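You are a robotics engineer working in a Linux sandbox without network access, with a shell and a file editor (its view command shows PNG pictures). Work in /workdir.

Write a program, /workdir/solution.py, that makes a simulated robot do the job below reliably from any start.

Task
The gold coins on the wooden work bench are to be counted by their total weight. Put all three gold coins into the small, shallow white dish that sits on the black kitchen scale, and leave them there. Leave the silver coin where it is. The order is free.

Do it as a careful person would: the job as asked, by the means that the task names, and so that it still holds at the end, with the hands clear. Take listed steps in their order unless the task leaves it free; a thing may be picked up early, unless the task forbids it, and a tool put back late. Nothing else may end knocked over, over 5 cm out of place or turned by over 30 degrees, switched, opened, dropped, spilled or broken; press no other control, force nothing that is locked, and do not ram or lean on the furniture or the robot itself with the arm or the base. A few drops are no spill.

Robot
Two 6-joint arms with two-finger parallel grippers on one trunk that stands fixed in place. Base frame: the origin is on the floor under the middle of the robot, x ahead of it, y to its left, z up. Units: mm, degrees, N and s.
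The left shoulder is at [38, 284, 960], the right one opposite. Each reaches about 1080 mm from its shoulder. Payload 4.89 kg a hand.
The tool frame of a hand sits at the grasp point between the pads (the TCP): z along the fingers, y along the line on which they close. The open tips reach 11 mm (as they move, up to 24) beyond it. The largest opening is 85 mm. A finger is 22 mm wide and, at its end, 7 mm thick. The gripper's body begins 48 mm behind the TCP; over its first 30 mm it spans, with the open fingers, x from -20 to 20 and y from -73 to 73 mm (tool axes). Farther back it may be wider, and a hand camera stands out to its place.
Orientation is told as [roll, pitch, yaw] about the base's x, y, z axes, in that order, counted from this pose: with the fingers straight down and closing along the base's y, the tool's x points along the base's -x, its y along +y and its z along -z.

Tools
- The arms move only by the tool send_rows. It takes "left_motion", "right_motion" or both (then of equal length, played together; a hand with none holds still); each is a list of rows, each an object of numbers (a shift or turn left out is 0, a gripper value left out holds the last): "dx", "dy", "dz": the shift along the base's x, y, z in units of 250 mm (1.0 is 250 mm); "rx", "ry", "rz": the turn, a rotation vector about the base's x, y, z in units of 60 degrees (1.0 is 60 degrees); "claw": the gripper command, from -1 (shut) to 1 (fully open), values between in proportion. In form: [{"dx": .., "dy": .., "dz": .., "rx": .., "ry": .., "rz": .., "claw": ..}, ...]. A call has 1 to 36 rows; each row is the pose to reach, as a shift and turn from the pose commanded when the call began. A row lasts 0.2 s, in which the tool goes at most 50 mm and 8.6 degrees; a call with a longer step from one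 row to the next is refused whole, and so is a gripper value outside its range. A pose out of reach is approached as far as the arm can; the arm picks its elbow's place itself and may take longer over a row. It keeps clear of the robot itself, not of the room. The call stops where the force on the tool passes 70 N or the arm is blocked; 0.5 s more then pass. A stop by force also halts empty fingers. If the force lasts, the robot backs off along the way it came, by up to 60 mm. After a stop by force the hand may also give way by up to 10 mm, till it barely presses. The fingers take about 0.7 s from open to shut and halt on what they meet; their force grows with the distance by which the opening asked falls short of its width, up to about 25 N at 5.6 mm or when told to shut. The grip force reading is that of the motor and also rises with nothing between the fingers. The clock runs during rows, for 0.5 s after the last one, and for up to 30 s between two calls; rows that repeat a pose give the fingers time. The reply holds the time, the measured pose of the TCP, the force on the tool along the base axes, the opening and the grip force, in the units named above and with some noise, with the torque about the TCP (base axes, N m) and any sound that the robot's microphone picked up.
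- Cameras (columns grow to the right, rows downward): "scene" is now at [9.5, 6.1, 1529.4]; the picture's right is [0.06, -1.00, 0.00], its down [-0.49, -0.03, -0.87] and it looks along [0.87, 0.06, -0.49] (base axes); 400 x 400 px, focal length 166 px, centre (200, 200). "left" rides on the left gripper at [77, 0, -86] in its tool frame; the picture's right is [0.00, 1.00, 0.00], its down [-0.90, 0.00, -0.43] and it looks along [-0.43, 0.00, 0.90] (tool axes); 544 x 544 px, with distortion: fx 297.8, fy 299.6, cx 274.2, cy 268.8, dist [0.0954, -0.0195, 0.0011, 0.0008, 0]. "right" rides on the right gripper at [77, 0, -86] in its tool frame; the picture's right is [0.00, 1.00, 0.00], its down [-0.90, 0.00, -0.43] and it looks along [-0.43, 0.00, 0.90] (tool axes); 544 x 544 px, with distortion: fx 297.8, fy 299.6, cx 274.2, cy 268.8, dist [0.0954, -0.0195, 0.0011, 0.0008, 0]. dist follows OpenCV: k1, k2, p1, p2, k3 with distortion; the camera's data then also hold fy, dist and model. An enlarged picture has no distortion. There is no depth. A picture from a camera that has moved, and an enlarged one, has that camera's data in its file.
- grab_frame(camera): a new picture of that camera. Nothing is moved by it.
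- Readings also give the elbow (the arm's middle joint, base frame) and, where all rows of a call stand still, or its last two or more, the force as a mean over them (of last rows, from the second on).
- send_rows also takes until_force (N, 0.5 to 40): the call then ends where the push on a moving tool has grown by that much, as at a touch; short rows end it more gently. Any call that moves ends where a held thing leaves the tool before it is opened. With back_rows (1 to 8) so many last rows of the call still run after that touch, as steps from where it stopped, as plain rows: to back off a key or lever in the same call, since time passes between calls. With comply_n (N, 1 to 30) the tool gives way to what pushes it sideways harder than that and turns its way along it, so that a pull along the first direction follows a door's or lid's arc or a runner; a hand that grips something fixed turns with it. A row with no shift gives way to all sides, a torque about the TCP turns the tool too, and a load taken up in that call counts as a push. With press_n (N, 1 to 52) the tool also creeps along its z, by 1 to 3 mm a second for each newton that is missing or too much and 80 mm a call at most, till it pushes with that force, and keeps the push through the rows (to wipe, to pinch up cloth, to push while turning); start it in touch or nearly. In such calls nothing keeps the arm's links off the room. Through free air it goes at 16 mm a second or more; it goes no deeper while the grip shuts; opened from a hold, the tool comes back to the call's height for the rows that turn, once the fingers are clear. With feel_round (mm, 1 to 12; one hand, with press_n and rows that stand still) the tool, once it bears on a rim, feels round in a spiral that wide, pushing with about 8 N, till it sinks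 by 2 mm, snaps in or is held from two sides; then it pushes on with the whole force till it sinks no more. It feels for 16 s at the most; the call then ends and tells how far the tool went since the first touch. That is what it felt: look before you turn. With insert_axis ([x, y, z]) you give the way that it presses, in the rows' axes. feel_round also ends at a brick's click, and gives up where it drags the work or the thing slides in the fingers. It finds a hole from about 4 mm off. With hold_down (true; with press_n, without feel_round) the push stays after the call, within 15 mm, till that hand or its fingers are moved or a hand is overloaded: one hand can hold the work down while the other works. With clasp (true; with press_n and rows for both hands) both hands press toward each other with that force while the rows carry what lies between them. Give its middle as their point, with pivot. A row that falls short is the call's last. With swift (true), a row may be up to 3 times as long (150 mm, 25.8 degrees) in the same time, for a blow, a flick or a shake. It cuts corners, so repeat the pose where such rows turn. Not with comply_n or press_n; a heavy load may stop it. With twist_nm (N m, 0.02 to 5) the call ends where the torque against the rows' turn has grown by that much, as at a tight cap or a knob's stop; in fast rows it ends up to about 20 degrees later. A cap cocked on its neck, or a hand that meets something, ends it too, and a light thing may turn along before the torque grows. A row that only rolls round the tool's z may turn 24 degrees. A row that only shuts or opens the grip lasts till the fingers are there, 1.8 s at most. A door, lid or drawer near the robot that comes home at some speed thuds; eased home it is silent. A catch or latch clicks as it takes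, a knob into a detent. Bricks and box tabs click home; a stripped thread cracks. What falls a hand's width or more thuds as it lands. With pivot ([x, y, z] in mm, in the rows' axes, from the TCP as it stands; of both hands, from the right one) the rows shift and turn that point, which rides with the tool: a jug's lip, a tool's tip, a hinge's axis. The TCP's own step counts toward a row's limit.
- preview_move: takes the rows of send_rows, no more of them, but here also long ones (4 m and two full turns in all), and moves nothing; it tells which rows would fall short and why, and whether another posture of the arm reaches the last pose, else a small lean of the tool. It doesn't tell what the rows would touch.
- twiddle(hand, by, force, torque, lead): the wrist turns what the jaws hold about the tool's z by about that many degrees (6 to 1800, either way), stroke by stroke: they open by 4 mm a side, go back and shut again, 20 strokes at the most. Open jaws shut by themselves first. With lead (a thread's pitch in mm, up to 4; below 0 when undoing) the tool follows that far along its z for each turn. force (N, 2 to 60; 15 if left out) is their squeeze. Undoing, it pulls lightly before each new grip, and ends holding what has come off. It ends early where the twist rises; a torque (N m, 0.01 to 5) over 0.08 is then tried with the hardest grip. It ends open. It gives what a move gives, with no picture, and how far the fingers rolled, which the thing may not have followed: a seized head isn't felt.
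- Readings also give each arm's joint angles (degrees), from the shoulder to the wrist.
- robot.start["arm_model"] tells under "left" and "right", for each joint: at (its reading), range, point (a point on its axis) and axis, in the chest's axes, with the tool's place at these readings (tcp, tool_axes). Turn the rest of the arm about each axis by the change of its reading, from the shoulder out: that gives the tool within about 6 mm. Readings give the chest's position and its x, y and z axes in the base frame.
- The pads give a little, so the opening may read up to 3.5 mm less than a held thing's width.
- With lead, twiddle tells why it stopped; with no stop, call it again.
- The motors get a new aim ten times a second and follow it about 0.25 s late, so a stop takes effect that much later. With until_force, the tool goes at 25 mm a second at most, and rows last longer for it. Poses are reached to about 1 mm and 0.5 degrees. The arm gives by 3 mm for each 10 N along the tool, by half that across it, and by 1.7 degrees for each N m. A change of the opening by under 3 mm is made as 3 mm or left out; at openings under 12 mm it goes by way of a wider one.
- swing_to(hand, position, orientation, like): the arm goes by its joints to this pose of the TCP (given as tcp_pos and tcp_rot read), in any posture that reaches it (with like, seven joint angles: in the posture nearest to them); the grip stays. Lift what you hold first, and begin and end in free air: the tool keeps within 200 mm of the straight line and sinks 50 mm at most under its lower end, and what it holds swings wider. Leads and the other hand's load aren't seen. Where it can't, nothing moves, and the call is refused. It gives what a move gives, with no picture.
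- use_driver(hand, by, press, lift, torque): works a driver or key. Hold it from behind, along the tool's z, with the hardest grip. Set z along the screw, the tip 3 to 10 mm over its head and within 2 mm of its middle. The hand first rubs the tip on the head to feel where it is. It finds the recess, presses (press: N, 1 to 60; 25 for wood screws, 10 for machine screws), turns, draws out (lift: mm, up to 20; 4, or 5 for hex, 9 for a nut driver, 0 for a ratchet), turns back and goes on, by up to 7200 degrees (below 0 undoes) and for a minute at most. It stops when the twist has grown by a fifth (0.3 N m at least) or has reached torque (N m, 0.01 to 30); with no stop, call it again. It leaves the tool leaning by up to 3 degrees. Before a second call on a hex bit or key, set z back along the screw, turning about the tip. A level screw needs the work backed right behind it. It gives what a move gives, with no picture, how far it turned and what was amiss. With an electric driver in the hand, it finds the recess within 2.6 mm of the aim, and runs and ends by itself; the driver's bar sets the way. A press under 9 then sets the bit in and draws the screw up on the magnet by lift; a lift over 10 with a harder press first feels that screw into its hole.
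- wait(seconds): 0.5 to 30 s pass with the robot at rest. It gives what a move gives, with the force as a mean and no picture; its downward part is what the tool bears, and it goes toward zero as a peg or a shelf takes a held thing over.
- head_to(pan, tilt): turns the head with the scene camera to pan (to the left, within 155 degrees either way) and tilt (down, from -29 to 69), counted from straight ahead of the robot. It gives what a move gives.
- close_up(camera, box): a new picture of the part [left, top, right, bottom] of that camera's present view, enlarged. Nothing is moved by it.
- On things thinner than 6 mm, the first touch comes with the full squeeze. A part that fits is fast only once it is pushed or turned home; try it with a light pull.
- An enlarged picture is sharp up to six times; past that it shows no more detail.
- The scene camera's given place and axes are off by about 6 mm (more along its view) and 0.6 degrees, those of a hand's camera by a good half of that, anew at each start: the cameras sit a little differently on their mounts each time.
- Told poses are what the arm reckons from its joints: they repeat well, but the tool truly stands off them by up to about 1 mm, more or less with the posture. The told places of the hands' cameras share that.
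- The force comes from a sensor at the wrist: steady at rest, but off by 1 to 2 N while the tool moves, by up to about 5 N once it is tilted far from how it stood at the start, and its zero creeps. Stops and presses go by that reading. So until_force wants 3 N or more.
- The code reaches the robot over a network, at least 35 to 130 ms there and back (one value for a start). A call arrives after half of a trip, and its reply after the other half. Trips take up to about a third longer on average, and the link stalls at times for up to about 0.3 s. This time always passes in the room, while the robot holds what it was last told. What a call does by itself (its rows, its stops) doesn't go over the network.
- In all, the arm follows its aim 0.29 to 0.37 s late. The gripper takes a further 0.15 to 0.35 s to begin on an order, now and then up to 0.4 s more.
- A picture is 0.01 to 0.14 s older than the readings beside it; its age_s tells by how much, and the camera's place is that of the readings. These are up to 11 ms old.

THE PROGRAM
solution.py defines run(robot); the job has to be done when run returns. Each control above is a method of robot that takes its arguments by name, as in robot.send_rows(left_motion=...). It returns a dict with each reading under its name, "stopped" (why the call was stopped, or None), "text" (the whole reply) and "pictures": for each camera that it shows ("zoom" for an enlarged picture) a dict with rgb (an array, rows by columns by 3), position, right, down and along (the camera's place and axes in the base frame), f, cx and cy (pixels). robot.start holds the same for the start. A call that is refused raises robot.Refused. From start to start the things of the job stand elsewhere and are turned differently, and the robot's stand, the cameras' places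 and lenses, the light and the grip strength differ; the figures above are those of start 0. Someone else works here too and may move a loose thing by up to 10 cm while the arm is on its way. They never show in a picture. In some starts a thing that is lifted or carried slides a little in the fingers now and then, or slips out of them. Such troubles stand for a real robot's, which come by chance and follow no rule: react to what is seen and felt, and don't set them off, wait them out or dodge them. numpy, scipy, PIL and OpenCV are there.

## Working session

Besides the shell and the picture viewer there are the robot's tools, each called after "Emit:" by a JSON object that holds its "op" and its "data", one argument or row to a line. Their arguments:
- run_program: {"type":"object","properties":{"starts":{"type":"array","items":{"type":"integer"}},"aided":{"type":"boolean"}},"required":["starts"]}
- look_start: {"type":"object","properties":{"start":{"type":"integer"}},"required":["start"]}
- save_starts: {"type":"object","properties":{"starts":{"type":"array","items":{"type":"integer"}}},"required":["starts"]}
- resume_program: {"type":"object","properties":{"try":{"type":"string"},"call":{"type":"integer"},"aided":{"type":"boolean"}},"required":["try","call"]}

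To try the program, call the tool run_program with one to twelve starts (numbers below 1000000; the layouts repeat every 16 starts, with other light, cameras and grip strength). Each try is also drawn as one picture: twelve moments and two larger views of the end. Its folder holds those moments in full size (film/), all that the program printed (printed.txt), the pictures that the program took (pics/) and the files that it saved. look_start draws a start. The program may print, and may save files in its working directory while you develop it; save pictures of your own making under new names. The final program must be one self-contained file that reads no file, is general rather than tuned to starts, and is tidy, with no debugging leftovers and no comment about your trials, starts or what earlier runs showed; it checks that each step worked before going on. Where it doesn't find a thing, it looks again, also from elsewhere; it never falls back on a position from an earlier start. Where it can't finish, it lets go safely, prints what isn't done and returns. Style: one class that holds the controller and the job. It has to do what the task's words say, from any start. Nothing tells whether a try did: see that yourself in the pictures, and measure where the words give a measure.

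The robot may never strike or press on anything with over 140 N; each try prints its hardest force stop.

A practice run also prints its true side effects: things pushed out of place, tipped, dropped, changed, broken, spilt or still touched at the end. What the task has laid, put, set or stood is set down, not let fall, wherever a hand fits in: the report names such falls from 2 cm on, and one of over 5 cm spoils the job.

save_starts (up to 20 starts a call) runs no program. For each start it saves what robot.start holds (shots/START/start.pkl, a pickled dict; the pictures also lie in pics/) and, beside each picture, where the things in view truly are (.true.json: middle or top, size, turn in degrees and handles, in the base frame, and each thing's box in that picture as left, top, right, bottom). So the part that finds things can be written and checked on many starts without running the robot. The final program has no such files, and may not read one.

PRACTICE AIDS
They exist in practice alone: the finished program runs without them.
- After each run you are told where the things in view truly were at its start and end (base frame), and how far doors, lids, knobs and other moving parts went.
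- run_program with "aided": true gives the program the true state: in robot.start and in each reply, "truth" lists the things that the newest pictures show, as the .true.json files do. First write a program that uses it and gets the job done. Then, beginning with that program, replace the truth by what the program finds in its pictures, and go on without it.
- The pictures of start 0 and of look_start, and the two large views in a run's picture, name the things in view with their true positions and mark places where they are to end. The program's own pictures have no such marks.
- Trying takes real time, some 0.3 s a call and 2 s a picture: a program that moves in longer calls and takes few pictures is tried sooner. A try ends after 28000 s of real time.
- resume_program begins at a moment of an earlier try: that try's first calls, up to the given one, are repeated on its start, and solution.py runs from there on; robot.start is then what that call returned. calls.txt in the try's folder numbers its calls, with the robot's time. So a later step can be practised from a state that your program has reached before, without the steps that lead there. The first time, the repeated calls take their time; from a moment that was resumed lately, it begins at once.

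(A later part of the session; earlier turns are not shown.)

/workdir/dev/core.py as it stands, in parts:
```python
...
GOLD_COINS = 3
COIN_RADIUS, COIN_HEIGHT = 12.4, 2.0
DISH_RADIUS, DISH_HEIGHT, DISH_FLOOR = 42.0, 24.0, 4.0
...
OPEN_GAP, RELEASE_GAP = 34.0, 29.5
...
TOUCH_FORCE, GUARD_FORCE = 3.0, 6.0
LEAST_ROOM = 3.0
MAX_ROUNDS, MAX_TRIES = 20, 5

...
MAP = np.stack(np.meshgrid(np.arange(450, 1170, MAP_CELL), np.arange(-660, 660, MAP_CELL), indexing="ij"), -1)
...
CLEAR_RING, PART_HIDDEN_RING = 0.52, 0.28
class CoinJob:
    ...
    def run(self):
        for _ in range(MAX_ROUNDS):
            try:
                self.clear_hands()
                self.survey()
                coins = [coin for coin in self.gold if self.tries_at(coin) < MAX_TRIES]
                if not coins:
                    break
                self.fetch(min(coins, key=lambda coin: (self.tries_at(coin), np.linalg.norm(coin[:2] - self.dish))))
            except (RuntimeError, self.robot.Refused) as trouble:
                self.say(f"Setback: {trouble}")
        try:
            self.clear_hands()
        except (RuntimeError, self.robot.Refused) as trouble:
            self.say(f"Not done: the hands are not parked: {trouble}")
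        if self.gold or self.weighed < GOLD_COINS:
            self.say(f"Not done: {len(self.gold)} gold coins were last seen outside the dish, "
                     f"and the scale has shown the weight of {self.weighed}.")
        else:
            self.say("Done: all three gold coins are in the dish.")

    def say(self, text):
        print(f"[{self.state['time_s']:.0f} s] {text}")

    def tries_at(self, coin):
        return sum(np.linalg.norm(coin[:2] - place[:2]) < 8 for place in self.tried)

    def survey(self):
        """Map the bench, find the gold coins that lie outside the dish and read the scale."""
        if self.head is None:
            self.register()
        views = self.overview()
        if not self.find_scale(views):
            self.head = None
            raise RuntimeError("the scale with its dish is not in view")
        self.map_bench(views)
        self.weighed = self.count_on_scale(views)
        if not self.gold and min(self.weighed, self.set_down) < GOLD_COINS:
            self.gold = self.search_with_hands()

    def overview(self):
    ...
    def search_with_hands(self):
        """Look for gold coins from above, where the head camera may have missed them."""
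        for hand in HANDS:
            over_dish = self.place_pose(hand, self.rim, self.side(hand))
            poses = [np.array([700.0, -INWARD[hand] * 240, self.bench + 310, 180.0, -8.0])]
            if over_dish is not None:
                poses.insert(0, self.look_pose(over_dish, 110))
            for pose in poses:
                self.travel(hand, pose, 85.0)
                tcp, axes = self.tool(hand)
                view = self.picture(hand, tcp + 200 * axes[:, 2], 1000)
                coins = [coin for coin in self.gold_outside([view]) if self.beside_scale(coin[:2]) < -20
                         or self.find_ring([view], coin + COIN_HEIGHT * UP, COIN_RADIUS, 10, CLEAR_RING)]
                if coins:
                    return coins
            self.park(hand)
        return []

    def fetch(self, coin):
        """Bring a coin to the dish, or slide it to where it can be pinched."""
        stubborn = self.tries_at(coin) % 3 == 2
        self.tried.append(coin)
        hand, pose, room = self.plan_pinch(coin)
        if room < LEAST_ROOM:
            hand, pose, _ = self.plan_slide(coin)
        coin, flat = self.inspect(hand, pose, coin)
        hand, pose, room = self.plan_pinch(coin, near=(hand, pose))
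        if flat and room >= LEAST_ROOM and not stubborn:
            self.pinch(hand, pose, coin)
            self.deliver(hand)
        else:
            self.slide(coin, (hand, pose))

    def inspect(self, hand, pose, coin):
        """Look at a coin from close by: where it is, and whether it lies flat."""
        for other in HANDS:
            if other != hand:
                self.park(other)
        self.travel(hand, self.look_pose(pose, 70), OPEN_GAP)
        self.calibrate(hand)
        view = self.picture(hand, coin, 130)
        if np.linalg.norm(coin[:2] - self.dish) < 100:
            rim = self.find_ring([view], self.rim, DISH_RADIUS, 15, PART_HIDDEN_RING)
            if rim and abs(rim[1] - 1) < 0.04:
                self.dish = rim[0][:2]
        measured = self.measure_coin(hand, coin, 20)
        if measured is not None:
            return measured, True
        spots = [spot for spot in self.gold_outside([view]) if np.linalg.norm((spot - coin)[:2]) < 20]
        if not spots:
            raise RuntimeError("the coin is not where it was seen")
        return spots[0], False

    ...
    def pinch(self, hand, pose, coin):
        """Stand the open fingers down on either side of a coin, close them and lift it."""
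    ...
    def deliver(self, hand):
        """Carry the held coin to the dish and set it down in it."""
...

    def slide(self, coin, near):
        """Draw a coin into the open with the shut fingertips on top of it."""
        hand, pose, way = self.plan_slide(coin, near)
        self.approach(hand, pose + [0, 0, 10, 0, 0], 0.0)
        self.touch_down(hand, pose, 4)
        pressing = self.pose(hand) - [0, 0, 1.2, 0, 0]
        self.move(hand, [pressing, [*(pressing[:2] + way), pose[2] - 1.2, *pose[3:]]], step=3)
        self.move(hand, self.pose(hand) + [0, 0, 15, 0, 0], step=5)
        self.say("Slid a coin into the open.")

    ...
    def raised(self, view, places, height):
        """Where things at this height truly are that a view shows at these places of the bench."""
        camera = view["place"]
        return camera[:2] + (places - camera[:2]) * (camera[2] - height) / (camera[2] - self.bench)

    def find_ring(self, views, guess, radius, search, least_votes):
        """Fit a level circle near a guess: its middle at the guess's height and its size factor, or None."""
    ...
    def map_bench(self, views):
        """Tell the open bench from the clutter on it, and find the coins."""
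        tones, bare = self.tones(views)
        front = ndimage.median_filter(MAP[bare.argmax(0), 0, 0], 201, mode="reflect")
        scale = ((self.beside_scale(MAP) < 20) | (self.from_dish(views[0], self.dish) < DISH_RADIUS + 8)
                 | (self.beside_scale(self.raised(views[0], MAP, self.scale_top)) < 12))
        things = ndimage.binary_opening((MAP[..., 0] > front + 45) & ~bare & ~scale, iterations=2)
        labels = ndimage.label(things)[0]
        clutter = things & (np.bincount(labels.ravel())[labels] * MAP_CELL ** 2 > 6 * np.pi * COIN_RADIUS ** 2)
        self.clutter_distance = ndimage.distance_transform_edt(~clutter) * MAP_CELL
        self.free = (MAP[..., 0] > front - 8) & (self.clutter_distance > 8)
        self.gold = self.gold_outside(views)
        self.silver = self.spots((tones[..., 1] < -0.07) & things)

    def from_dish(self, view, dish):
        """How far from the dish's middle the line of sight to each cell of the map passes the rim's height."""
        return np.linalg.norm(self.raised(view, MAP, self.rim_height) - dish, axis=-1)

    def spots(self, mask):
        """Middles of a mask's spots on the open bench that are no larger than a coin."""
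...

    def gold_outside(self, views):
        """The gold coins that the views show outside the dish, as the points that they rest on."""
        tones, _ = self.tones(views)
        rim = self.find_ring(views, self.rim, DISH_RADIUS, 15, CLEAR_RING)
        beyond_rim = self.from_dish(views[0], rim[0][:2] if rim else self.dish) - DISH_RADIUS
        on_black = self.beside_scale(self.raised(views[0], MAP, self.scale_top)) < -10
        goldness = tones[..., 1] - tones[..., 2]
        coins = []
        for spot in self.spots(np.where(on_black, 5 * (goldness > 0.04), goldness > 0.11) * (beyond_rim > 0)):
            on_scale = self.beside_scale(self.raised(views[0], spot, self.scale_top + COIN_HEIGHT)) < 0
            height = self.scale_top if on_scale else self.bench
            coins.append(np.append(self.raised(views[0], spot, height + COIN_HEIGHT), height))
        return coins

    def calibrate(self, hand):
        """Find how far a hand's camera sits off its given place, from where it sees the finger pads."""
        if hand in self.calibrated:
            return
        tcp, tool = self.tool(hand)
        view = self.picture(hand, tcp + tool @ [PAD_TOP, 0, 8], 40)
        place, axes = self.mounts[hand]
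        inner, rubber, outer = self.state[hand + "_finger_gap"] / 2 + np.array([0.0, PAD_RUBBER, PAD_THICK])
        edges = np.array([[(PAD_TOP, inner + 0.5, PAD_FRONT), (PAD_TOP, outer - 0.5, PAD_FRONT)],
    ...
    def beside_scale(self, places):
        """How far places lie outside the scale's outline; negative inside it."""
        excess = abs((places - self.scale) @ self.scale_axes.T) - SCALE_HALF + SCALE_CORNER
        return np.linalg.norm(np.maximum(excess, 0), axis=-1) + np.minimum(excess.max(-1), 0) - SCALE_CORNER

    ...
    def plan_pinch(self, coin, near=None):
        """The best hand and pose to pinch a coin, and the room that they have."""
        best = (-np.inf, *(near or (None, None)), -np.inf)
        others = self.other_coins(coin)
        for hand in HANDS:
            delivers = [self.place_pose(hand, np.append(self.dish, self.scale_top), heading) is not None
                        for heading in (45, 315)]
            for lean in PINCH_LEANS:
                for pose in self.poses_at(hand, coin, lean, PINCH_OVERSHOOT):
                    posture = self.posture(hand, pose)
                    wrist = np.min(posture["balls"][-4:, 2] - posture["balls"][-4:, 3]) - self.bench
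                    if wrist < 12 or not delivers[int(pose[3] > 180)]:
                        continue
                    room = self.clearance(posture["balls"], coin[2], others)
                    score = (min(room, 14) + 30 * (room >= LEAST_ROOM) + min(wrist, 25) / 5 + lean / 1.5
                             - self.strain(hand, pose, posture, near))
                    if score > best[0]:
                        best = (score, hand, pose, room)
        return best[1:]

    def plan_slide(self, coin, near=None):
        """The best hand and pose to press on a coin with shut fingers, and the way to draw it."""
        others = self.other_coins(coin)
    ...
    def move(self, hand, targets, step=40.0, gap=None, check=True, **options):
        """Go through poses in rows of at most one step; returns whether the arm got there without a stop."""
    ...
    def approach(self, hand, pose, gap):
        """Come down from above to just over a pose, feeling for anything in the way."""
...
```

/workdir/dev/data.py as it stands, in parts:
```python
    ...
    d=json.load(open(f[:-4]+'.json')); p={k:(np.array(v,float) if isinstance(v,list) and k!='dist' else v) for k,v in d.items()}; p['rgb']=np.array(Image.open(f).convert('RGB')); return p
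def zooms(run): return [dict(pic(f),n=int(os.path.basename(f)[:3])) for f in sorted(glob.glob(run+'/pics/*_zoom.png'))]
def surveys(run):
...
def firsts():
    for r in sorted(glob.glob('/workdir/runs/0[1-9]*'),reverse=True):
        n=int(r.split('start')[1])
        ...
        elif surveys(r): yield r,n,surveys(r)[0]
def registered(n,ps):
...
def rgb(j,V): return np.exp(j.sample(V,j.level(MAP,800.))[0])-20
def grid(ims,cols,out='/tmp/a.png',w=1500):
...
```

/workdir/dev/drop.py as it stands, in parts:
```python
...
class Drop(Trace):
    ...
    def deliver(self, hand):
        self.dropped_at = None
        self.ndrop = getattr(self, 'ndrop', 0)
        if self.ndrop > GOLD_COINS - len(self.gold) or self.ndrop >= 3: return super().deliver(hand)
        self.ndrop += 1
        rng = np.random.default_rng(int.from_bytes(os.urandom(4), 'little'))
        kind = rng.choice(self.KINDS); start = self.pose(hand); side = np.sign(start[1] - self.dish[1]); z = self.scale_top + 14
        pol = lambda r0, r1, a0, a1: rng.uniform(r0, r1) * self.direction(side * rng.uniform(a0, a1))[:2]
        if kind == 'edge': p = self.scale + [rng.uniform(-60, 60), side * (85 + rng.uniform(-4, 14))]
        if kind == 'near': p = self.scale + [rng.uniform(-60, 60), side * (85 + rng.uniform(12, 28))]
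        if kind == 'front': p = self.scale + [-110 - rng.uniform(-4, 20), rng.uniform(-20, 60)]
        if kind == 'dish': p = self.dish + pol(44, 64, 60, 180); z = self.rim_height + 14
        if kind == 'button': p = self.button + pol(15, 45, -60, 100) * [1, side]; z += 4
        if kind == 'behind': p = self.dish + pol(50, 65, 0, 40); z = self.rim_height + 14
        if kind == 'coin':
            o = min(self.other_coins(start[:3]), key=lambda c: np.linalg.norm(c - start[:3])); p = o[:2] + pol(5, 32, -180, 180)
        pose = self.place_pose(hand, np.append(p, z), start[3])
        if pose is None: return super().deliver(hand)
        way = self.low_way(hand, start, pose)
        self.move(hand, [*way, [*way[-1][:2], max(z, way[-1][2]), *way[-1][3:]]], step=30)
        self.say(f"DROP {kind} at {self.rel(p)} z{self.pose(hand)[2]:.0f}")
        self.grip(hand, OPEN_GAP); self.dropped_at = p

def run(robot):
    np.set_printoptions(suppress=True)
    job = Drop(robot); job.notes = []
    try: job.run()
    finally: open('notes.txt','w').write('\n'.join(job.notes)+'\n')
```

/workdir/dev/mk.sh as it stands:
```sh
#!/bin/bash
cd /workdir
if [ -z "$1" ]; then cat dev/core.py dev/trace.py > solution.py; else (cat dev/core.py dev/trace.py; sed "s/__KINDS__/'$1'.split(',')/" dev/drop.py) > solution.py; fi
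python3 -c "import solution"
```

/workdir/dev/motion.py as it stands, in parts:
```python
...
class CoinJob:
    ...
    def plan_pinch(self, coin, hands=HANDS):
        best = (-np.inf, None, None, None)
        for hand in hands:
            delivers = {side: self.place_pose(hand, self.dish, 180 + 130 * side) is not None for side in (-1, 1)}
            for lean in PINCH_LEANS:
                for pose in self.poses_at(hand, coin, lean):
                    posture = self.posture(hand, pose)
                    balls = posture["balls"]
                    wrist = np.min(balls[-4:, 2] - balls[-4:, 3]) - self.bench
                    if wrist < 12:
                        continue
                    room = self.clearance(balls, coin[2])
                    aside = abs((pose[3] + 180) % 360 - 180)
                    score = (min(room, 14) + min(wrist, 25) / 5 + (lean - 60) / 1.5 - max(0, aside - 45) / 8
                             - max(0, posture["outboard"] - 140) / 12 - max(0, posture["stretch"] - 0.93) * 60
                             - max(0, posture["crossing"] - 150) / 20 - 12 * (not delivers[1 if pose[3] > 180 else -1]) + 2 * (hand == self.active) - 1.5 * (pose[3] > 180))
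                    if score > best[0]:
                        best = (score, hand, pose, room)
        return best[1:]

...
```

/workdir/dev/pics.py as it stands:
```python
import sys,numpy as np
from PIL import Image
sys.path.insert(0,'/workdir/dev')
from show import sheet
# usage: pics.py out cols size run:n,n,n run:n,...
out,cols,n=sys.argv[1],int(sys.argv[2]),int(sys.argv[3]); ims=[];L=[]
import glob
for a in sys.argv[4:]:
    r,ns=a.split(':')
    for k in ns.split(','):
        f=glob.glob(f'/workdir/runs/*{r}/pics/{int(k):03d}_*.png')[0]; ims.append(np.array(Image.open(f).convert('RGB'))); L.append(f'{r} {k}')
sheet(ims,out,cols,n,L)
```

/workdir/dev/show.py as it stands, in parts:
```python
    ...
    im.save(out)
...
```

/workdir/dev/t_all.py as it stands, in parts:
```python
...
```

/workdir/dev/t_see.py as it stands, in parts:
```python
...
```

View /tmp/a.png

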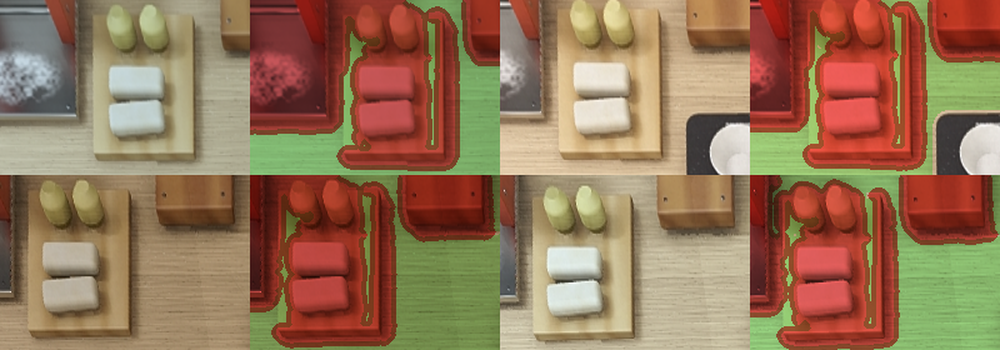

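```bash
cd /workdir && python3 - <<'EOF'
s=open('dev/core.py').read()
def rep(a,b):
    global s
    assert s.count(a)==1,(s.count(a),a)
    s=s.replace(a,b)
a=s.index("    def gold_outside(self, views):"); b=s.index("    def calibrate(self, hand):")
s=s[:a]+'''    def gold_outside(self, views):
        """The gold coins that the views show outside the dish, as the points that they rest on.

        Right beside the dish a sliver of gold is enough, since a coin there may be half hidden or stand on edge.
        """
        tones, bare = self.tones(views)
        goldness = tones[..., 1] - tones[..., 2]
        rim = self.find_ring(views, self.rim, DISH_RADIUS, 15, CLEAR_RING)
        beyond_rim = self.from_dish(views[0], rim[0][:2] if rim else self.dish) - DISH_RADIUS
        by_dish = (beyond_rim < 35) & (self.beside_scale(self.raised(views[0], MAP, self.scale_top)) < -10)
        coins = []
        for spot in self.spots(np.where(by_dish, 5 * (goldness > 0.04), goldness > 0.11) * (~bare & (beyond_rim > 0))):
            on_scale = self.beside_scale(self.raised(views[0], spot, self.scale_top + COIN_HEIGHT)) < 0
            height = self.scale_top if on_scale else self.bench
            coins.append(np.append(self.raised(views[0], spot, height + COIN_HEIGHT), height))
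        return coins

'''+s[b:]
open('dev/core.py','w').write(s)
EOF
cd dev && python3 t_see.py; python3 t_all.py '012_*' '013_*' '017_*' | cut -c1-250
```

```text
29 3 3 [5. 4. 7.] silver [11] room 149 [ 0.83 -1.04]
7 3 4 [3. 3. 5.] silver [4] room 142 [ 1.52 -1.29]
36 2.653303457634239 8.70691581778808
32 S6[[751,-133],[887,-231],[813,147]] S43[[887,-231],[813,147]] S69[[885,-231]] S95[]
33 S6[[911,-351],[819,-269],[805,67]] S42[[911,-351],[819,-269]] S65[[911,-351]] S88[]
34 S6[[745,-63],[871,-95],[737,384]] S37[[745,-63],[737,384]] S84[[735,384]] S107[] H111[] H127[] H143[] H158[] H173[] H188[] H209[]
35 S6[[737,-321],[891,-400],[797,53]] S40[[891,-400],[737,-321]] S66[[891,-400]] S89[]
36 S6[[791,-209],[616,-113],[735,267]] S64[[791,-207],[735,269]] S130[[746,91]] H137[] H141[[732,86,57]] H149[[726,95,16]] H153[[732,85,53]] H161[[729,96,14]] H164[[732,84,55]] H168[[733,90,17]] H172[]
37 S6[[857,-223],[729,-47],[755,135]] S65[[857,-223],[755,135]] S129[[857,-223]] S175[]
38 S6[[739,-205],[879,-291],[680,181]] S65[[879,-291],[680,181]] S112[[680,181]] S172[]
39 S6[[741,131],[743,-331],[869,-372]] S64[[743,-331],[741,129]] S89[[741,131]]
40 S6[[682,-233],[716,135],[849,-327]] S65[[682,-233],[847,-327]] S112[[847,-327]] S156[]
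41 S6[[729,-239],[709,-153],[668,197]] S92[[709,-153],[729,-239]] S154[[729,-239]] S209[]
104 S6[[849,-329],[682,-233],[714,135]] H10[[713,136,88]] H14[[683,-226,84],[848,-319,91]]
106 S6[[753,-211],[899,-263],[849,221]] H10[[846,220,93]] H14[[896,-265,93],[753,-214,84]]
111 S6[[753,-81],[777,189],[871,-115]] H10[[757,-80,95],[781,188,93],[872,-114,94]] H14[[751,-84,82],[864,-118,91]]
114 S6[[745,-61],[871,-95],[739,384]] H10[[745,-68,93],[870,-100,96],[737,379,75]] H14[[741,-60,81],[864,-90,95]]
116 S6[[614,-115],[787,-211],[735,273]] H10[[731,269,95]] H14[[783,-210,93]]
117 S6[[859,-223],[755,133],[731,-47]] H10[[733,-42,95],[755,136,94]] H14[[735,-46,80],[864,-222,94]]
125 S6[[835,-269],[819,-179],[706,205]] H10[[699,206,81]] H14[[820,-182,91],[836,-269,90]]
128 S6[[885,-233],[749,-133],[815,149]] H10[[806,150,97]] H14[[747,-130,87],[880,-230,96]]
132 S6[[618,-109],[787,-205],[737,267]] H10[[731,273,95]] H14[[783,-208,92]]
143 S6[[873,-113],[757,-81],[777,185]] H10[[747,-80,93],[860,-112,94],[769,188,95]] H14[[749,-78,84],[864,-112,93]]
```

```bash
cd /workdir/dev && cat > t_dbg.py <<'EOF'
from data import *
ims=[]
for r,n,ps in firsts():
    if n not in (7,132): continue
    j,V=registered(n,ps); j.map_bench(V); print(j.gold); t,bare=j.tones(V)
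    a=rgb(j,V); b=a.copy(); b[bare]*=[.7,1,.7]; b[~j.free]*=[1,.4,.4]
    g=np.dstack([np.clip((t[...,1]-t[...,2])*600+128,0,255)]*3)
    for c in j.gold: b[abs(np.linalg.norm(MAP-c[:2],axis=-1)-24)<1.5]=[0,0,255]
    ims+=[b,g]
grid(ims,2,w=1300)
EOF
python3 t_dbg.py
```

```text
[array([ 618.28, -109.67,  800.  ]), array([ 787.81, -205.4 ,  800.  ]), array([737.95, 267.27, 800.  ])]
[array([ 871.52, -376.92,  800.  ]), array([ 743.89, -335.04,  800.  ]), array([735.91, 131.64, 800.  ]), array([1164.69,  404.86,  800.  ])]
```

View /tmp/a.png

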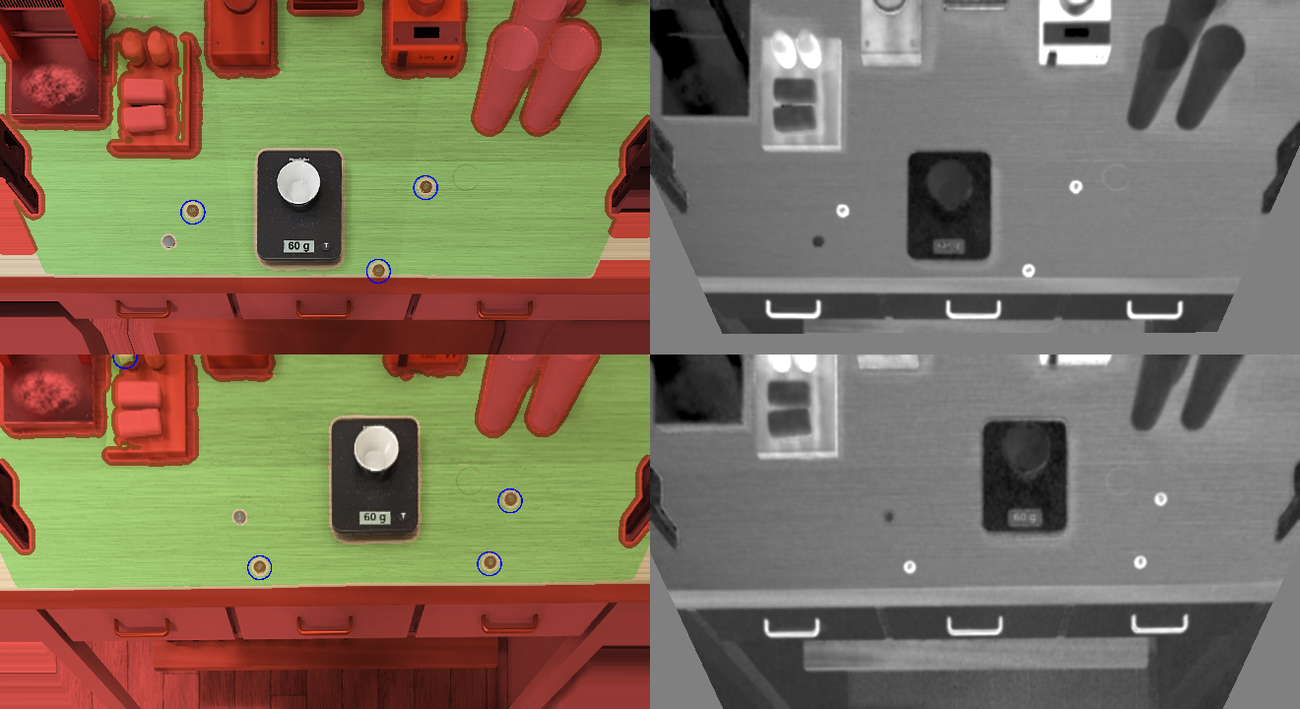

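```bash
cd /workdir && python3 - <<'EOF'
s=open('dev/core.py').read()
def rep(a,b):
    global s
    assert s.count(a)==1,(s.count(a),a)
    s=s.replace(a,b)
rep("self.free = (MAP[..., 0] > front - 8) & (self.clutter_distance > 8)","self.free = (MAP[..., 0] > front - 12) & (MAP[..., 0] < FARTHEST) & (self.clutter_distance > 8)")
rep("LEAST_ROOM = 3.0\n","LEAST_ROOM, FARTHEST = 3.0, 1080.0\n")
rep('''                coins = [coin for coin in self.gold if self.tries_at(coin) < MAX_TRIES]
''','''                coins = self.worth_trying(self.gold)
''')
rep('''    def survey(self):''','''    def worth_trying(self, coins):
        return [coin for coin in coins if self.tries_at(coin) < MAX_TRIES]

    def survey(self):''')
rep('''        if not self.gold and min(self.weighed, self.set_down) < GOLD_COINS:
            self.gold = self.search_with_hands()
''','''        if not self.worth_trying(self.gold) and min(self.weighed, self.set_down) < GOLD_COINS:
            self.gold += self.search_with_hands()
''')
rep("coins = [coin for coin in self.gold_outside([view]) if self.beside_scale(coin[:2]) < -20","coins = [coin for coin in self.worth_trying(self.gold_outside([view])) if self.beside_scale(coin[:2]) < -20")
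a=s.index("    def fetch(self, coin):"); b=s.index("    def inspect(")
s=s[:a]+'''    def fetch(self, coin):
        """Bring a coin to the dish, or first make room for the fingers around it."""
        stubborn = self.tries_at(coin) % 3 == 2
        self.tried.append(coin)
        hand, pose, _ = self.plan_pinch(coin)
        coin, flat = self.inspect(hand, pose, coin)
        hand, pose, room = self.plan_pinch(coin, near=(hand, pose))
        if flat and room >= LEAST_ROOM and not stubborn:
            self.pinch(hand, pose, coin)
            self.deliver(hand)
        elif np.linalg.norm(coin[:2] - self.dish) < DISH_RADIUS + (5 if flat else 18):
            self.nudge_dish(coin, (hand, pose))
        else:
            self.slide(coin, (hand, pose))

'''+s[b:]
rep('''    def slide(self, coin, near):''','''    def nudge_dish(self, coin, near):
        """Push the dish a finger's width away from a coin that leans on it or lies under its rim."""
        outward = np.append(coin[:2] - self.dish, 0) / np.linalg.norm(coin[:2] - self.dish)
        beside = np.append(self.dish, self.scale_top) + (DISH_RADIUS + 20) * outward
        hand, pose, room = self.plan_pinch(beside, near)
        if room < LEAST_ROOM:
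            raise RuntimeError("there is no room to reach the coin")
        pose[2] += 8
        self.approach(hand, pose, OPEN_GAP)
        self.move(hand, [pose, pose - [*(min(room, 14) + 18) * outward, 0, 0], pose], step=4, until_force=GUARD_FORCE)
        self.say("Nudged the dish away from a coin.")

    def slide(self, coin, near):''')
rep('''        best = (-np.inf, *(near or (None, None)), -np.inf)
''','''        best = (-np.inf, None, None, None)
''')
rep('''                        best = (score, hand, pose, room)
        return best[1:]
''','''                        best = (score, hand, pose, room)
        if best[1] is None:
            raise RuntimeError("the coin is out of reach")
        return best[1:]
''')
open('dev/core.py','w').write(s)
t=open('dev/drop.py').read()
t=t.replace("if self.ndrop > GOLD_COINS - len(self.gold) or self.ndrop >= 3:","if self.ndrop > 2 * (GOLD_COINS - len(self.gold)) + 1 or self.ndrop >= 6:")
t=t.replace("rng.uniform(-4, 14)","rng.uniform(0, 11)").replace("pol(44, 64, 60, 180)","pol(40, 53, 60, 180)")
t=t.replace("    np.set_printoptions(suppress=True)\n    job = Drop","    global MAX_ROUNDS; MAX_ROUNDS = 24\n    np.set_printoptions(suppress=True)\n    job = Drop")
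open('dev/drop.py','w').write(t)
EOF
dev/mk.sh edge,dish
```

```text
(no output)
```

Emit:
{"op": "run_program", "data": {
  "starts": [106,114,104,111,132,117],
  "aided": true
}}

```text
start 106: the program ran to its end; ended at 518 s after 271 calls; force stops 0; side effects: none; picture: runs/018_start106/film.png
truly, at the start (base frame, mm): coin middle [751.0, -210.0, 801.0], turned -78.0 degrees; cake dish top [920.0, 38.0, 822.0], turned -90.0 degrees; coin middle [850.0, 221.0, 801.0], turned -113.0 degrees; coin middle [896.0, -262.0, 801.0], turned -165.0 degrees; coin middle [840.0, 308.0, 801.0], turned -90.0 degrees
truly, at the end (base frame, mm): coin middle [923.0, 48.0, 825.0], turned -39.0 degrees; cake dish top [923.0, 47.0, 822.0], turned -91.0 degrees; coin middle [887.0, 127.0, 812.0], turned -120.0 degrees; coin middle [922.0, 48.0, 823.0], turned -77.0 degrees
truly, parts that move: kitchen scale tare button slides from 0 (shut) to 2 (open) mm: -0 at the start, -0 to -0 on the way, -0 at the end; tea spoon drawer slides from 0 (shut) to 328 (open) mm: 0 at the start, 0 to 0 on the way, 0 at the end; cup sealer power switch turns from -10 (shut) to 10 (open) degrees: -10 at the start, -10 to -10 on the way, -10 at the end; cake press lever turns from 0 (shut) to 44 (open) degrees: -0 at the start, -0 to -0 on the way, -0 at the end; pastry tool drawer slides from 0 (shut) to 328 (open) mm: 0 at the start, 0 to 0 on the way, 0 at the end; noodle press crank turns from 0 (shut) to 360 (open) degrees: 0 at the start, 0 to 0 on the way, 0 at the end; clip drawer slides from 0 (shut) to 328 (open) mm: 0 at the start, 0 to 0 on the way, 0 at the end; cup sealer lever turns from 0 (shut) to 44 (open) degrees: -0 at the start, -0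 to -0 on the way, -0 at the end
[36 s] DROP edge at [-13, 86] z832
[43 s]   lies [-12, 88] z812 tilt66 r94 e3 seen [-133, -336, -12] w1
[67 s] DROP dish at [36, -41] z856
[73 s]   lies [39, -51] z819 tilt180 r54 e-34 seen [0, 0, -1] w2
[102 s] Slid a coin into the open.
[108 s]   lies [79, -62] z819 tilt180 r85 e-23 seen [3, 2, -1] w2
[124 s] DROP dish at [35, -46] z857
[131 s]   lies [35, -56] z819 tilt0 r57 e-29 seen [0, 1, -1] w2
[162 s] DROP dish at [39, -37] z856
[183 s]   lies [49, -49] z820 tilt173 r56 e-36 seen [-17, -13, -2] w3
[213 s] Slid a coin into the open.
[270 s]   lies [78, -62] z819 tilt0 r84 e-23 seen [-2, 6, -1] w3
[292 s] DROP dish at [-23, -4] z856
[298 s]   lies [-53, 5] z819 tilt0 r74 e-57 seen [-1, 1, -1] w3
[332 s] Set a gold coin down in the dish.
[363 s] Slid a coin into the open.
[384 s] DROP dish at [15, -44] z857
[391 s]   lies [13, -45] z830 tilt73 r45 e-40 seen [15, 0, -12] w3
[404 s] Nudged the dish away from a coin.
[409 s]   lies [14, -41] z819 tilt0 r51 e-44 seen [2, 0, -1] w3
[443 s] Slid a coin into the open.
[447 s]   lies [-23, -62] z819 tilt0 r85 e-23 seen [0, 0, -1] w3
[470 s] Set a gold coin down in the dish.
[518 s] Done: all three gold coins are in the dish.

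start 114: the program ran to its end; ended at 321 s after 188 calls; force stops 0; side effects: coin on the floor; picture: runs/018_start114/film.png
truly, at the start (base frame, mm): coin middle [745.0, -63.0, 801.0], turned 90.0 degrees; cake dish top [870.0, 149.0, 822.0], turned -90.0 degrees; coin middle [739.0, 386.0, 801.0], turned -33.0 degrees; coin middle [869.0, -95.0, 801.0], turned 131.0 degrees
truly, at the end (base frame, mm): coin middle [869.0, 149.0, 825.0], turned -171.0 degrees; cake dish top [870.0, 149.0, 822.0], turned -90.0 degrees; coin middle [421.0, 328.0, 1.0], turned -117.0 degrees; coin middle [869.0, 148.0, 823.0], turned -176.0 degrees
truly, parts that move: kitchen scale tare button slides from 0 (shut) to 2 (open) mm: -0 at the start, -0 to -0 on the way, -0 at the end; tea spoon drawer slides from 0 (shut) to 328 (open) mm: 0 at the start, 0 to 0 on the way, 0 at the end; cake press lever turns from 0 (shut) to 44 (open) degrees: -0 at the start, -0 to -0 on the way, -0 at the end; pastry tool drawer slides from 0 (shut) to 328 (open) mm: 0 at the start, 0 to 0 on the way, 0 at the end; cup sealer power switch turns from -10 (shut) to 10 (open) degrees: -10 at the start, -10 to -10 on the way, -10 at the end; cup sealer lever turns from 0 (shut) to 44 (open) degrees: -0 at the start, -0 to -0 on the way, -0 at the end; sesame mill drawer slides from 0 (shut) to 74 (open) mm: 0 at the start, 0 to 0 on the way, 0 at the end; clip drawer slides from 0 (shut) to 328 (open) mm: 0 at the start, 0 to 0 on the way, 0 at the end
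[39 s] Setback: stopped in row 5 (right hand): the held thing left the tool; the commanded pose is now the measured one
[61 s] DROP edge at [0, -86] z831
[68 s]   lies [-1, -99] z801 tilt180 r102 e14 seen [0, 1, -2] w0
[110 s] Slid a coin into the open.
[115 s]   lies [-17, -126] z801 tilt180 r132 e41 seen [0, 0, -2] w0
[149 s] Set a gold coin down in the dish.
[171 s] DROP edge at [4, -92] z831
[178 s]   lies [6, -100] z801 tilt0 r102 e15 seen [1, 0, -2] w1
[207 s] DROP dish at [-5, -33] z854
[214 s]   lies [-19, -49] z819 tilt180 r63 e-36 seen [2, 2, -2] w2
[237 s] Set a gold coin down in the dish.
[252 s] Setback: the coin is not between the fingers
[270 s] Setback: the pinch missed the coin
[321 s] Not done: 0 gold coins were last seen outside the dish, and the scale has shown the weight of 2.

start 104: the program crashed; ended at 394 s after 212 calls; force stops 0; side effects: none; picture: runs/018_start104/film.png
truly, at the start (base frame, mm): coin middle [680.0, -232.0, 801.0], turned 164.0 degrees; cake dish top [870.0, 17.0, 822.0], turned -90.0 degrees; coin middle [714.0, 136.0, 801.0], turned -113.0 degrees; coin middle [847.0, -326.0, 801.0], turned 124.0 degrees
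truly, at the end (base frame, mm): 
truly, parts that move: tea spoon drawer slides from 0 (shut) to 328 (open) mm: 0 at the start, 0 to 0 on the way, 0 at the end; cup sealer power switch turns from -10 (shut) to 10 (open) degrees: -10 at the start, -10 to -10 on the way, -10 at the end; cup sealer lever turns from 0 (shut) to 44 (open) degrees: -0 at the start, -0 to -0 on the way, -0 at the end; cake press lever turns from 0 (shut) to 44 (open) degrees: -0 at the start, -0 to -0 on the way, -0 at the end; sesame mill drawer slides from 0 (shut) to 74 (open) mm: 0 at the start, 0 to 0 on the way, 0 at the end; kitchen scale tare button slides from 0 (shut) to 2 (open) mm: -0 at the start, -0 to -0 on the way, -0 at the end; pastry tool drawer slides from 0 (shut) to 328 (open) mm: 0 at the start, 0 to 0 on the way, 0 at the end; clip drawer slides from 0 (shut) to 328 (open) mm: 0 at the start, 0 to 0 on the way, 0 at the end
[39 s] DROP dish at [10, 41] z856
[45 s]   lies [8, 48] z819 tilt180 r48 e-37 seen [0, 0, -1] w1
[85 s] Slid a coin into the open.
[89 s]   lies [-26, 68] z819 tilt180 r82 e-17 seen [-1, 1, -1] w1
[106 s] DROP edge at [7, 94] z832
[112 s]   lies [10, 98] z801 tilt180 r98 e13 seen [-1, 1, -1] w0
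[152 s] Slid a coin into the open.
[157 s]   lies [25, 125] z801 tilt180 r124 e40 seen [0, 1, -1] w0
[190 s] Set a gold coin down in the dish.
[218 s] DROP dish at [-1, -35] z856
[224 s]   lies [-4, -35] z819 tilt180 r42 e-50 seen [1, 1, -1] w2
[246 s] Nudged the dish away from a coin.
[250 s]   lies [-5, -34] z819 tilt180 r50 e-51 seen [1, 1, -1] w2
[279 s] DROP edge at [-1, -86] z832
[286 s]   lies [-1, -102] z801 tilt180 r113 e17 seen [0, 0, -1] w2
[318 s] Set a gold coin down in the dish.
[356 s] Slid a coin into the open.
[386 s] DROP edge at [6, -94] z832
Traceback (most recent call last):
  File "solution.py", line 897, in run
    try: job.run()
         ~~~~~~~^^
  File "solution.py", line 70, in run
    self.survey()
    ~~~~~~~~~~~^^
  File "solution.py", line 867, in survey
    t = T[0]; g = min(self.gold, key=lambda g: np.linalg.norm(g[:2] - t['centre'][:2]), default=None)
        ~^^^
IndexError: list index out of range

start 111: the program ran to its end; ended at 541 s after 304 calls; force stops 0; side effects: none; picture: runs/018_start111/film.png
truly, at the start (base frame, mm): coin middle [753.0, -80.0, 801.0], turned 15.0 degrees; cake dish top [870.0, 41.0, 822.0], turned -90.0 degrees; coin middle [779.0, 188.0, 801.0], turned -175.0 degrees; coin middle [869.0, -114.0, 801.0], turned -174.0 degrees; coin middle [790.0, 311.0, 801.0], turned -90.0 degrees; stiff noodle dough bar middle [950.0, 410.0, 821.0], turned -86.0 degrees
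truly, at the end (base frame, mm): cake dish top [879.0, 46.0, 822.0], turned -93.0 degrees; coin middle [879.0, 45.0, 825.0], turned -169.0 degrees
truly, parts that move: kitchen scale tare button slides from 0 (shut) to 2 (open) mm: -0 at the start, -0 to -0 on the way, -0 at the end; tea spoon drawer slides from 0 (shut) to 328 (open) mm: 0 at the start, 0 to 0 on the way, 0 at the end; cup sealer power switch turns from -10 (shut) to 10 (open) degrees: -10 at the start, -10 to -10 on the way, -10 at the end; cake press lever turns from 0 (shut) to 44 (open) degrees: -0 at the start, -0 to -0 on the way, -0 at the end; clip drawer slides from 0 (shut) to 328 (open) mm: 0 at the start, 0 to 0 on the way, 0 at the end; cup sealer lever turns from 0 (shut) to 44 (open) degrees: -0 at the start, -0 to -0 on the way, -0 at the end; sesame mill drawer slides from 0 (shut) to 74 (open) mm: 0 at the start, 0 to 0 on the way, 0 at the end; pastry tool drawer slides from 0 (shut) to 328 (open) mm: 0 at the start, 0 to 0 on the way, 0 at the end
[46 s] DROP edge at [44, -94] z832
[52 s]   lies [45, -89] z811 tilt57 r94 e4 seen [-140, -32, -12] w1
[73 s] DROP edge at [-49, -96] z832
[79 s]   lies [-48, -97] z801 tilt0 r120 e12 seen [1, -2, -2] w1
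[110 s] Slid a coin into the open.
[115 s]   lies [-56, -126] z801 tilt0 r149 e41 seen [1, -3, -2] w1
[140 s] DROP dish at [21, -50] z856
[146 s]   lies [21, -97] z801 tilt180 r98 e12 seen [2, -3, -2] w2
[180 s] Slid a coin into the open.
[184 s]   lies [47, -97] z801 tilt0 r101 e12 seen [2, -3, -2] w2
[225 s] Slid a coin into the open.
[230 s]   lies [55, -124] z801 tilt0 r130 e39 seen [1, -2, -2] w0
[262 s] Set a gold coin down in the dish.
[285 s] DROP dish at [-10, -33] z856
[291 s]   lies [-8, -33] z830 tilt75 r44 e-52 seen [-63, 182, -31] w4
[313 s] DROP dish at [29, 52] z855
[319 s]   lies [25, 52] z819 tilt0 r51 e-33 seen [-1, 1, -2] w5
[351 s] Slid a coin into the open.
[352 s]   lies [65, 62] z819 tilt0 r76 e-23 seen [0, 1, -2] w5
[355 s] Setback: row 1 steps farther than a row can; nothing moved
[359 s]   lies [65, 62] z819 tilt0 r76 e-23 seen [0, 1, -2] w5
[387 s] DROP edge at [47, 92] z832
[394 s]   lies [49, 103] z801 tilt180 r106 e18 seen [0, 1, -2] w4
[413 s] Slid a coin into the open.
[418 s]   lies [54, 123] z801 tilt180 r127 e38 seen [-2, 1, -2] w4
[442 s] Set a gold coin down in the dish.
[469 s] Nudged the dish away from a coin.
[509 s] Slid a coin into the open.
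[536 s] Set a gold coin down in the dish.
[540 s] Done: all three gold coins are in the dish.

start 132: the program crashed; ended at 179 s after 109 calls; force stops 0; side effects: none; picture: runs/018_start132/film.png
truly, at the start (base frame, mm): coin middle [613.0, -113.0, 801.0], turned 10.0 degrees; cake dish top [752.0, 50.0, 822.0], turned -90.0 degrees; coin middle [736.0, 271.0, 801.0], turned -165.0 degrees; coin middle [786.0, -209.0, 801.0], turned 67.0 degrees; coin middle [672.0, 320.0, 801.0], turned -90.0 degrees; takeaway cup middle [930.0, -340.0, 848.0], turned -90.0 degrees; takeaway cup middle [930.0, -440.0, 848.0], turned -90.0 degrees; kitchen scale tare button middle [646.0, -5.0, 819.0], slid to -0.0 (shut 0.0, open 2.0); kitchen scale middle [732.0, 50.0, 809.0], turned -90.0 degrees; sauce dish middle [752.0, 50.0, 830.0], turned -90.0 degrees; takeaway cup middle [1020.0, -390.0, 848.0], turned -90.0 degrees; clip drawer middle [796.0, -428.0, 667.0], slid to 0.0 (shut 0.0, open 328.0); stiff noodle dough bar middle [900.0, 360.0, 821.0], turned -86.0 degrees
truly, at the end (base frame, mm): 
truly, parts that move: kitchen scale tare button slides from 0 (shut) to 2 (open) mm: -0 at the start, -0 to -0 on the way, -0 at the end; clip drawer slides from 0 (shut) to 328 (open) mm: 0 at the start, 0 to 0 on the way, 0 at the end; tea spoon drawer slides from 0 (shut) to 328 (open) mm: 0 at the start, 0 to 0 on the way, 0 at the end; cup sealer power switch turns from -10 (shut) to 10 (open) degrees: -10 at the start, -10 to -10 on the way, -10 at the end; cake press lever turns from 0 (shut) to 44 (open) degrees: -0 at the start, -0 to -0 on the way, -0 at the end; pastry tool drawer slides from 0 (shut) to 328 (open) mm: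 0 at the start, 0 to 0 on the way, 0 at the end; cup sealer lever turns from 0 (shut) to 44 (open) degrees: -0 at the start, -0 to -0 on the way, -0 at the end; sesame mill drawer slides from 0 (shut) to 74 (open) mm: 0 at the start, 0 to 0 on the way, 0 at the end
[39 s] DROP dish at [4, -42] z855
[45 s]   lies [-1, -44] z819 tilt180 r50 e-41 seen [4, 2, -2] w1
[85 s] Slid a coin into the open.
[90 s]   lies [-25, -67] z819 tilt180 r82 e-18 seen [3, 2, -2] w1
[115 s] DROP dish at [44, -46] z855
[121 s]   lies [44, -59] z819 tilt0 r63 e-26 seen [2, 1, -2] w1
[151 s] Set a gold coin down in the dish.
[173 s] DROP edge at [-17, 93] z832
Traceback (most recent call last):
  File "solution.py", line 897, in run
    try: job.run()
         ~~~~~~~^^
  File "solution.py", line 70, in run
    self.survey()
    ~~~~~~~~~~~^^
  File "solution.py", line 867, in survey
    t = T[0]; g = min(self.gold, key=lambda g: np.linalg.norm(g[:2] - t['centre'][:2]), default=None)
        ~^^^
IndexError: list index out of range

start 117: the program ran to its end; ended at 436 s after 250 calls; force stops 0; side effects: none; picture: runs/018_start117/film.png
truly, at the start (base frame, mm): coin middle [731.0, -49.0, 801.0], turned 149.0 degrees; cake dish top [920.0, 7.0, 822.0], turned -90.0 degrees; coin middle [754.0, 133.0, 801.0], turned -126.0 degrees; coin middle [860.0, -223.0, 801.0], turned -100.0 degrees; coin middle [840.0, 277.0, 801.0], turned -90.0 degrees; kitchen scale tare button middle [814.0, -48.0, 819.0], slid to -0.0 (shut 0.0, open 2.0); kitchen scale middle [900.0, 7.0, 809.0], turned -90.0 degrees; sauce dish middle [920.0, 7.0, 830.0], turned -90.0 degrees
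truly, at the end (base frame, mm): coin middle [922.0, 23.0, 825.0], turned 176.0 degrees; cake dish top [923.0, 24.0, 822.0], turned -87.0 degrees; coin middle [924.0, 25.0, 823.0], turned -108.0 degrees
truly, parts that move: kitchen scale tare button slides from 0 (shut) to 2 (open) mm: -0 at the start, -0 to -0 on the way, -0 at the end; tea spoon drawer slides from 0 (shut) to 328 (open) mm: 0 at the start, 0 to 0 on the way, 0 at the end; cup sealer power switch turns from -10 (shut) to 10 (open) degrees: -10 at the start, -10 to -10 on the way, -10 at the end; cake press lever turns from 0 (shut) to 44 (open) degrees: -0 at the start, -0 to -0 on the way, -0 at the end; cup sealer lever turns from 0 (shut) to 44 (open) degrees: -0 at the start, -0 to -0 on the way, -0 at the end; sesame mill drawer slides from 0 (shut) to 74 (open) mm: 0 at the start, 0 to 0 on the way, 0 at the end; clip drawer slides from 0 (shut) to 328 (open) mm: 0 at the start, 0 to 0 on the way, 0 at the end; pastry tool drawer slides from 0 (shut) to 328 (open) mm: 0 at the start, 0 to 0 on the way, 0 at the end
[41 s] DROP dish at [19, -41] z856
[47 s]   lies [17, -43] z819 tilt180 r44 e-42 seen [1, 0, -1] w1
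[70 s] Nudged the dish away from a coin.
[74 s]   lies [17, -43] z819 tilt180 r53 e-42 seen [1, 0, -1] w1
[98 s] DROP dish at [-3, 53] z856
[104 s]   lies [-20, 68] z819 tilt180 r71 e-17 seen [1, 0, -1] w2
[135 s] Set a gold coin down in the dish.
[166 s] DROP edge at [-34, -94] z832
[172 s]   lies [-35, -106] z801 tilt0 r129 e21 seen [-1, 0, -1] w2
[200 s] DROP dish at [31, -31] z856
[230 s]   lies [34, -36] z820 tilt174 r48 e-49 seen [-20, -10, -2] w3
[264 s] Slid a coin into the open.
[269 s]   lies [-2, -57] z820 tilt174 r71 e-28 seen [0, 1, -2] w3
[286 s] DROP dish at [-3, -28] z856
[292 s]   lies [1, -33] z830 tilt114 r48 e-52 seen [-22, -31, -12] w3
[317 s] DROP edge at [-1, -90] z832
[323 s]   lies [-13, -109] z801 tilt0 r124 e24 seen [-1, -1, -1] w2
[354 s] Set a gold coin down in the dish.
[381 s] Nudged the dish away from a coin.
[403 s] Slid a coin into the open.
[431 s] Set a gold coin down in the dish.
[435 s] Done: all three gold coins are in the dish.
```

```bash
cd /workdir && grep -v "ring r42.0 s100" runs/018_start114/notes.txt | cut -c1-190 | tail -22; echo; tail -32 runs/018_start114/calls.txt | head -3;  ls runs/018_start114/pics | grep png | tail -28 | tr '\n' ' ' | sed 's/_zoom.png//g'; echo; grep -v "ring r42.0 s100" runs/018_start111/notes.txt | cut -c1-190 | awk '$1>=319 && $1<=360'; awk '$2>=319 && $2<=360' runs/018_start111/calls.txt | tr '\n' ';'
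```

```text
237 SAY Set a gold coin down in the dish.
241 ring r42.0 s15 [0.95 0.88 1.01] [867.8 149.2 840.9]
241 survey bench 798.9 dish [867.8 149.2] gold [[738.0, 385.0, 799.0]] w 2
245 ring r12.4 s20 [0.83 0.89 1.02] [738.7 385.9 800.9]
252 touch left aim [739.2 386.8 798.9  60.   60. ] at [739.  386.9 800.1  60.   60.1] stopped in row 9 
252 ring r12.4 s8 [0.77 0.82 1.05] [738.8 385.4 800.9]
252 SAY Setback: the coin is not between the fingers
256 ring r42.0 s15 [0.95 0.88 1.01] [867.8 149.4 840.9]
256 survey bench 798.9 dish [867.7 149.4] gold [[738.0, 387.0, 799.0]] w 2
260 ring r12.4 s20 [0.84 0.85 1.02] [738.8 386.1 800.9]
267 touch left aim [739.3 387.  798.9  60.   60. ] at [739.1 386.8 800.   59.9  59.9] stopped in row 9 
267 ring r12.4 s8 [0.8 0.9 1. ] [739.5 386.3 800.9]
267 ring r42.0 s110 [0.96 0.93 1.01] [867.5 149.1 840.9]
269 grip 0.0 -> 24.8 at [739.  386.8 800.5  59.9  60. ]
270 SAY Setback: the pinch missed the coin
274 ring r42.0 s15 [0.95 0.86 1.01] [867.8 149.3 840.9]
279 ring r42.0 s15 [0.99 1.   1.01] [869.5 149.4 840.9]
289 ring r42.0 s15 [0.97 1.   1.03] [869.9 148.6 840.9]
306 ring r42.0 s15 [0.98 1.   1.01] [868.1 149.2 840.9]
318 ring r42.0 s15 [0.52 0.49 1.02] None
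321 survey bench 798.9 dish [867.7 149.4] gold [] w 2
321 SAY Not done: 0 gold coins were last seen outside the dish, and the scale has shown the weight of 2.

157 256.1 s close_up
158 256.2 s close_up
159 256.3 s close_up
152 153 154_scene.png 156 157 161 162 167 174 175 176 178 179 183 186 187 188 190 191 195 196 201 202 203 205 209 215 219 
319 ring r42.0 s15 [0.94 0.89 1.02] [869.4  40.8 841.5]
319 survey bench 799.5 dish [869.4  40.9] gold [[873.0, 93.0, 817.0]] w 5
319 SAY   lies [25, 52] z819 tilt0 r51 e-33 seen [-1, 1, -2] w5
324 ring r42.0 s15 [0.97 0.99 1.01] [870.1  42.8 841.5]
324 ring r12.4 s20 [0.94 1.   1.  ] [874.2  92.7 819.5]
346 touch left aim [881.9  94.7 819.5  55.   15. ] at [881.6  95.1 820.4  54.9  15.2] stopped in row 19
351 SAY Slid a coin into the open.
352 ring r42.0 s15 [0.93 0.9  1.02] [869.3  40.9 841.5]
352 survey bench 799.5 dish [869.4  41. ] gold [[914.0, 103.0, 817.0]] w 5
352 SAY   lies [65, 62] z819 tilt0 r76 e-23 seen [0, 1, -2] w5
355 SAY Setback: row 1 steps farther than a row can; nothing moved
359 ring r42.0 s15 [0.94 0.9  1.02] [869.5  40.9 841.5]
359 survey bench 799.5 dish [869.5  40.9] gold [[914.0, 103.0, 817.0]] w 5
359 SAY   lies [65, 62] z819 tilt0 r76 e-23 seen [0, 1, -2] w5
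174 319.2 s send_rows;175 319.2 s close_up;176 319.3 s close_up;177 319.4 s close_up;178 319.9 s grab_frame;179 324.1 s send_rows;180 324.2 s close_up;181 324.3 s close_up;182 330.1 s send_rows;183 335.2 s send_rows;184 339.2 s send_rows;185 341.7 s send_rows;186 346.1 s send_rows;187 349.9 s send_rows;188 351.2 s send_rows;189 352.5 s send_rows;190 352.6 s close_up;191 352.6 s close_up;192 352.7 s close_up;193 353.3 s grab_frame;194 354.9 s send_rows;195 359.2 s send_rows;196 359.3 s close_up;197 359.4 s close_up;198 359.4 s close_up;
```

```bash
cd /workdir && python3 dev/pics.py /tmp/a.png 4 340 018_start114:178,179,183,190,191,195,196,201; cat runs/018_start114/pics/195_zoom.json; ls runs/018_start114 runs/018_start114/film; awk '$2>=255 && $2<=275' runs/018_start114/calls.txt | tr '\n' ';'
```

```text
{"position": [714.0, 343.1, 930.8], "right": [0.8646, -0.5024, 0.0015], "down": [-0.414, -0.7142, -0.5644], "along": [0.2847, 0.4873, -0.8256], "f": 1233.6, "cx": 305.5, "cy": -19.7, "age_s": 0.02}runs/018_start114:
calls.txt
film
film.png
notes.txt
pics
printed.txt
solution.py

runs/018_start114/film:
00_0s.png
01_12s.png
02_43s.png
03_61s.png
04_79s.png
05_98s.png
06_125s.png
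07_153s.png
08_189s.png
09_215s.png
10_270s.png
11_321s.png
156 256.0 s send_rows;157 256.1 s close_up;158 256.2 s close_up;159 256.3 s close_up;160 260.0 s send_rows;161 260.1 s close_up;162 260.1 s close_up;163 261.6 s send_rows;164 264.6 s send_rows;165 266.9 s send_rows;166 267.0 s close_up;167 267.1 s close_up;168 269.1 s send_rows;169 270.4 s send_rows;170 273.8 s send_rows;171 273.9 s close_up;172 274.0 s close_up;173 274.0 s close_up;
```

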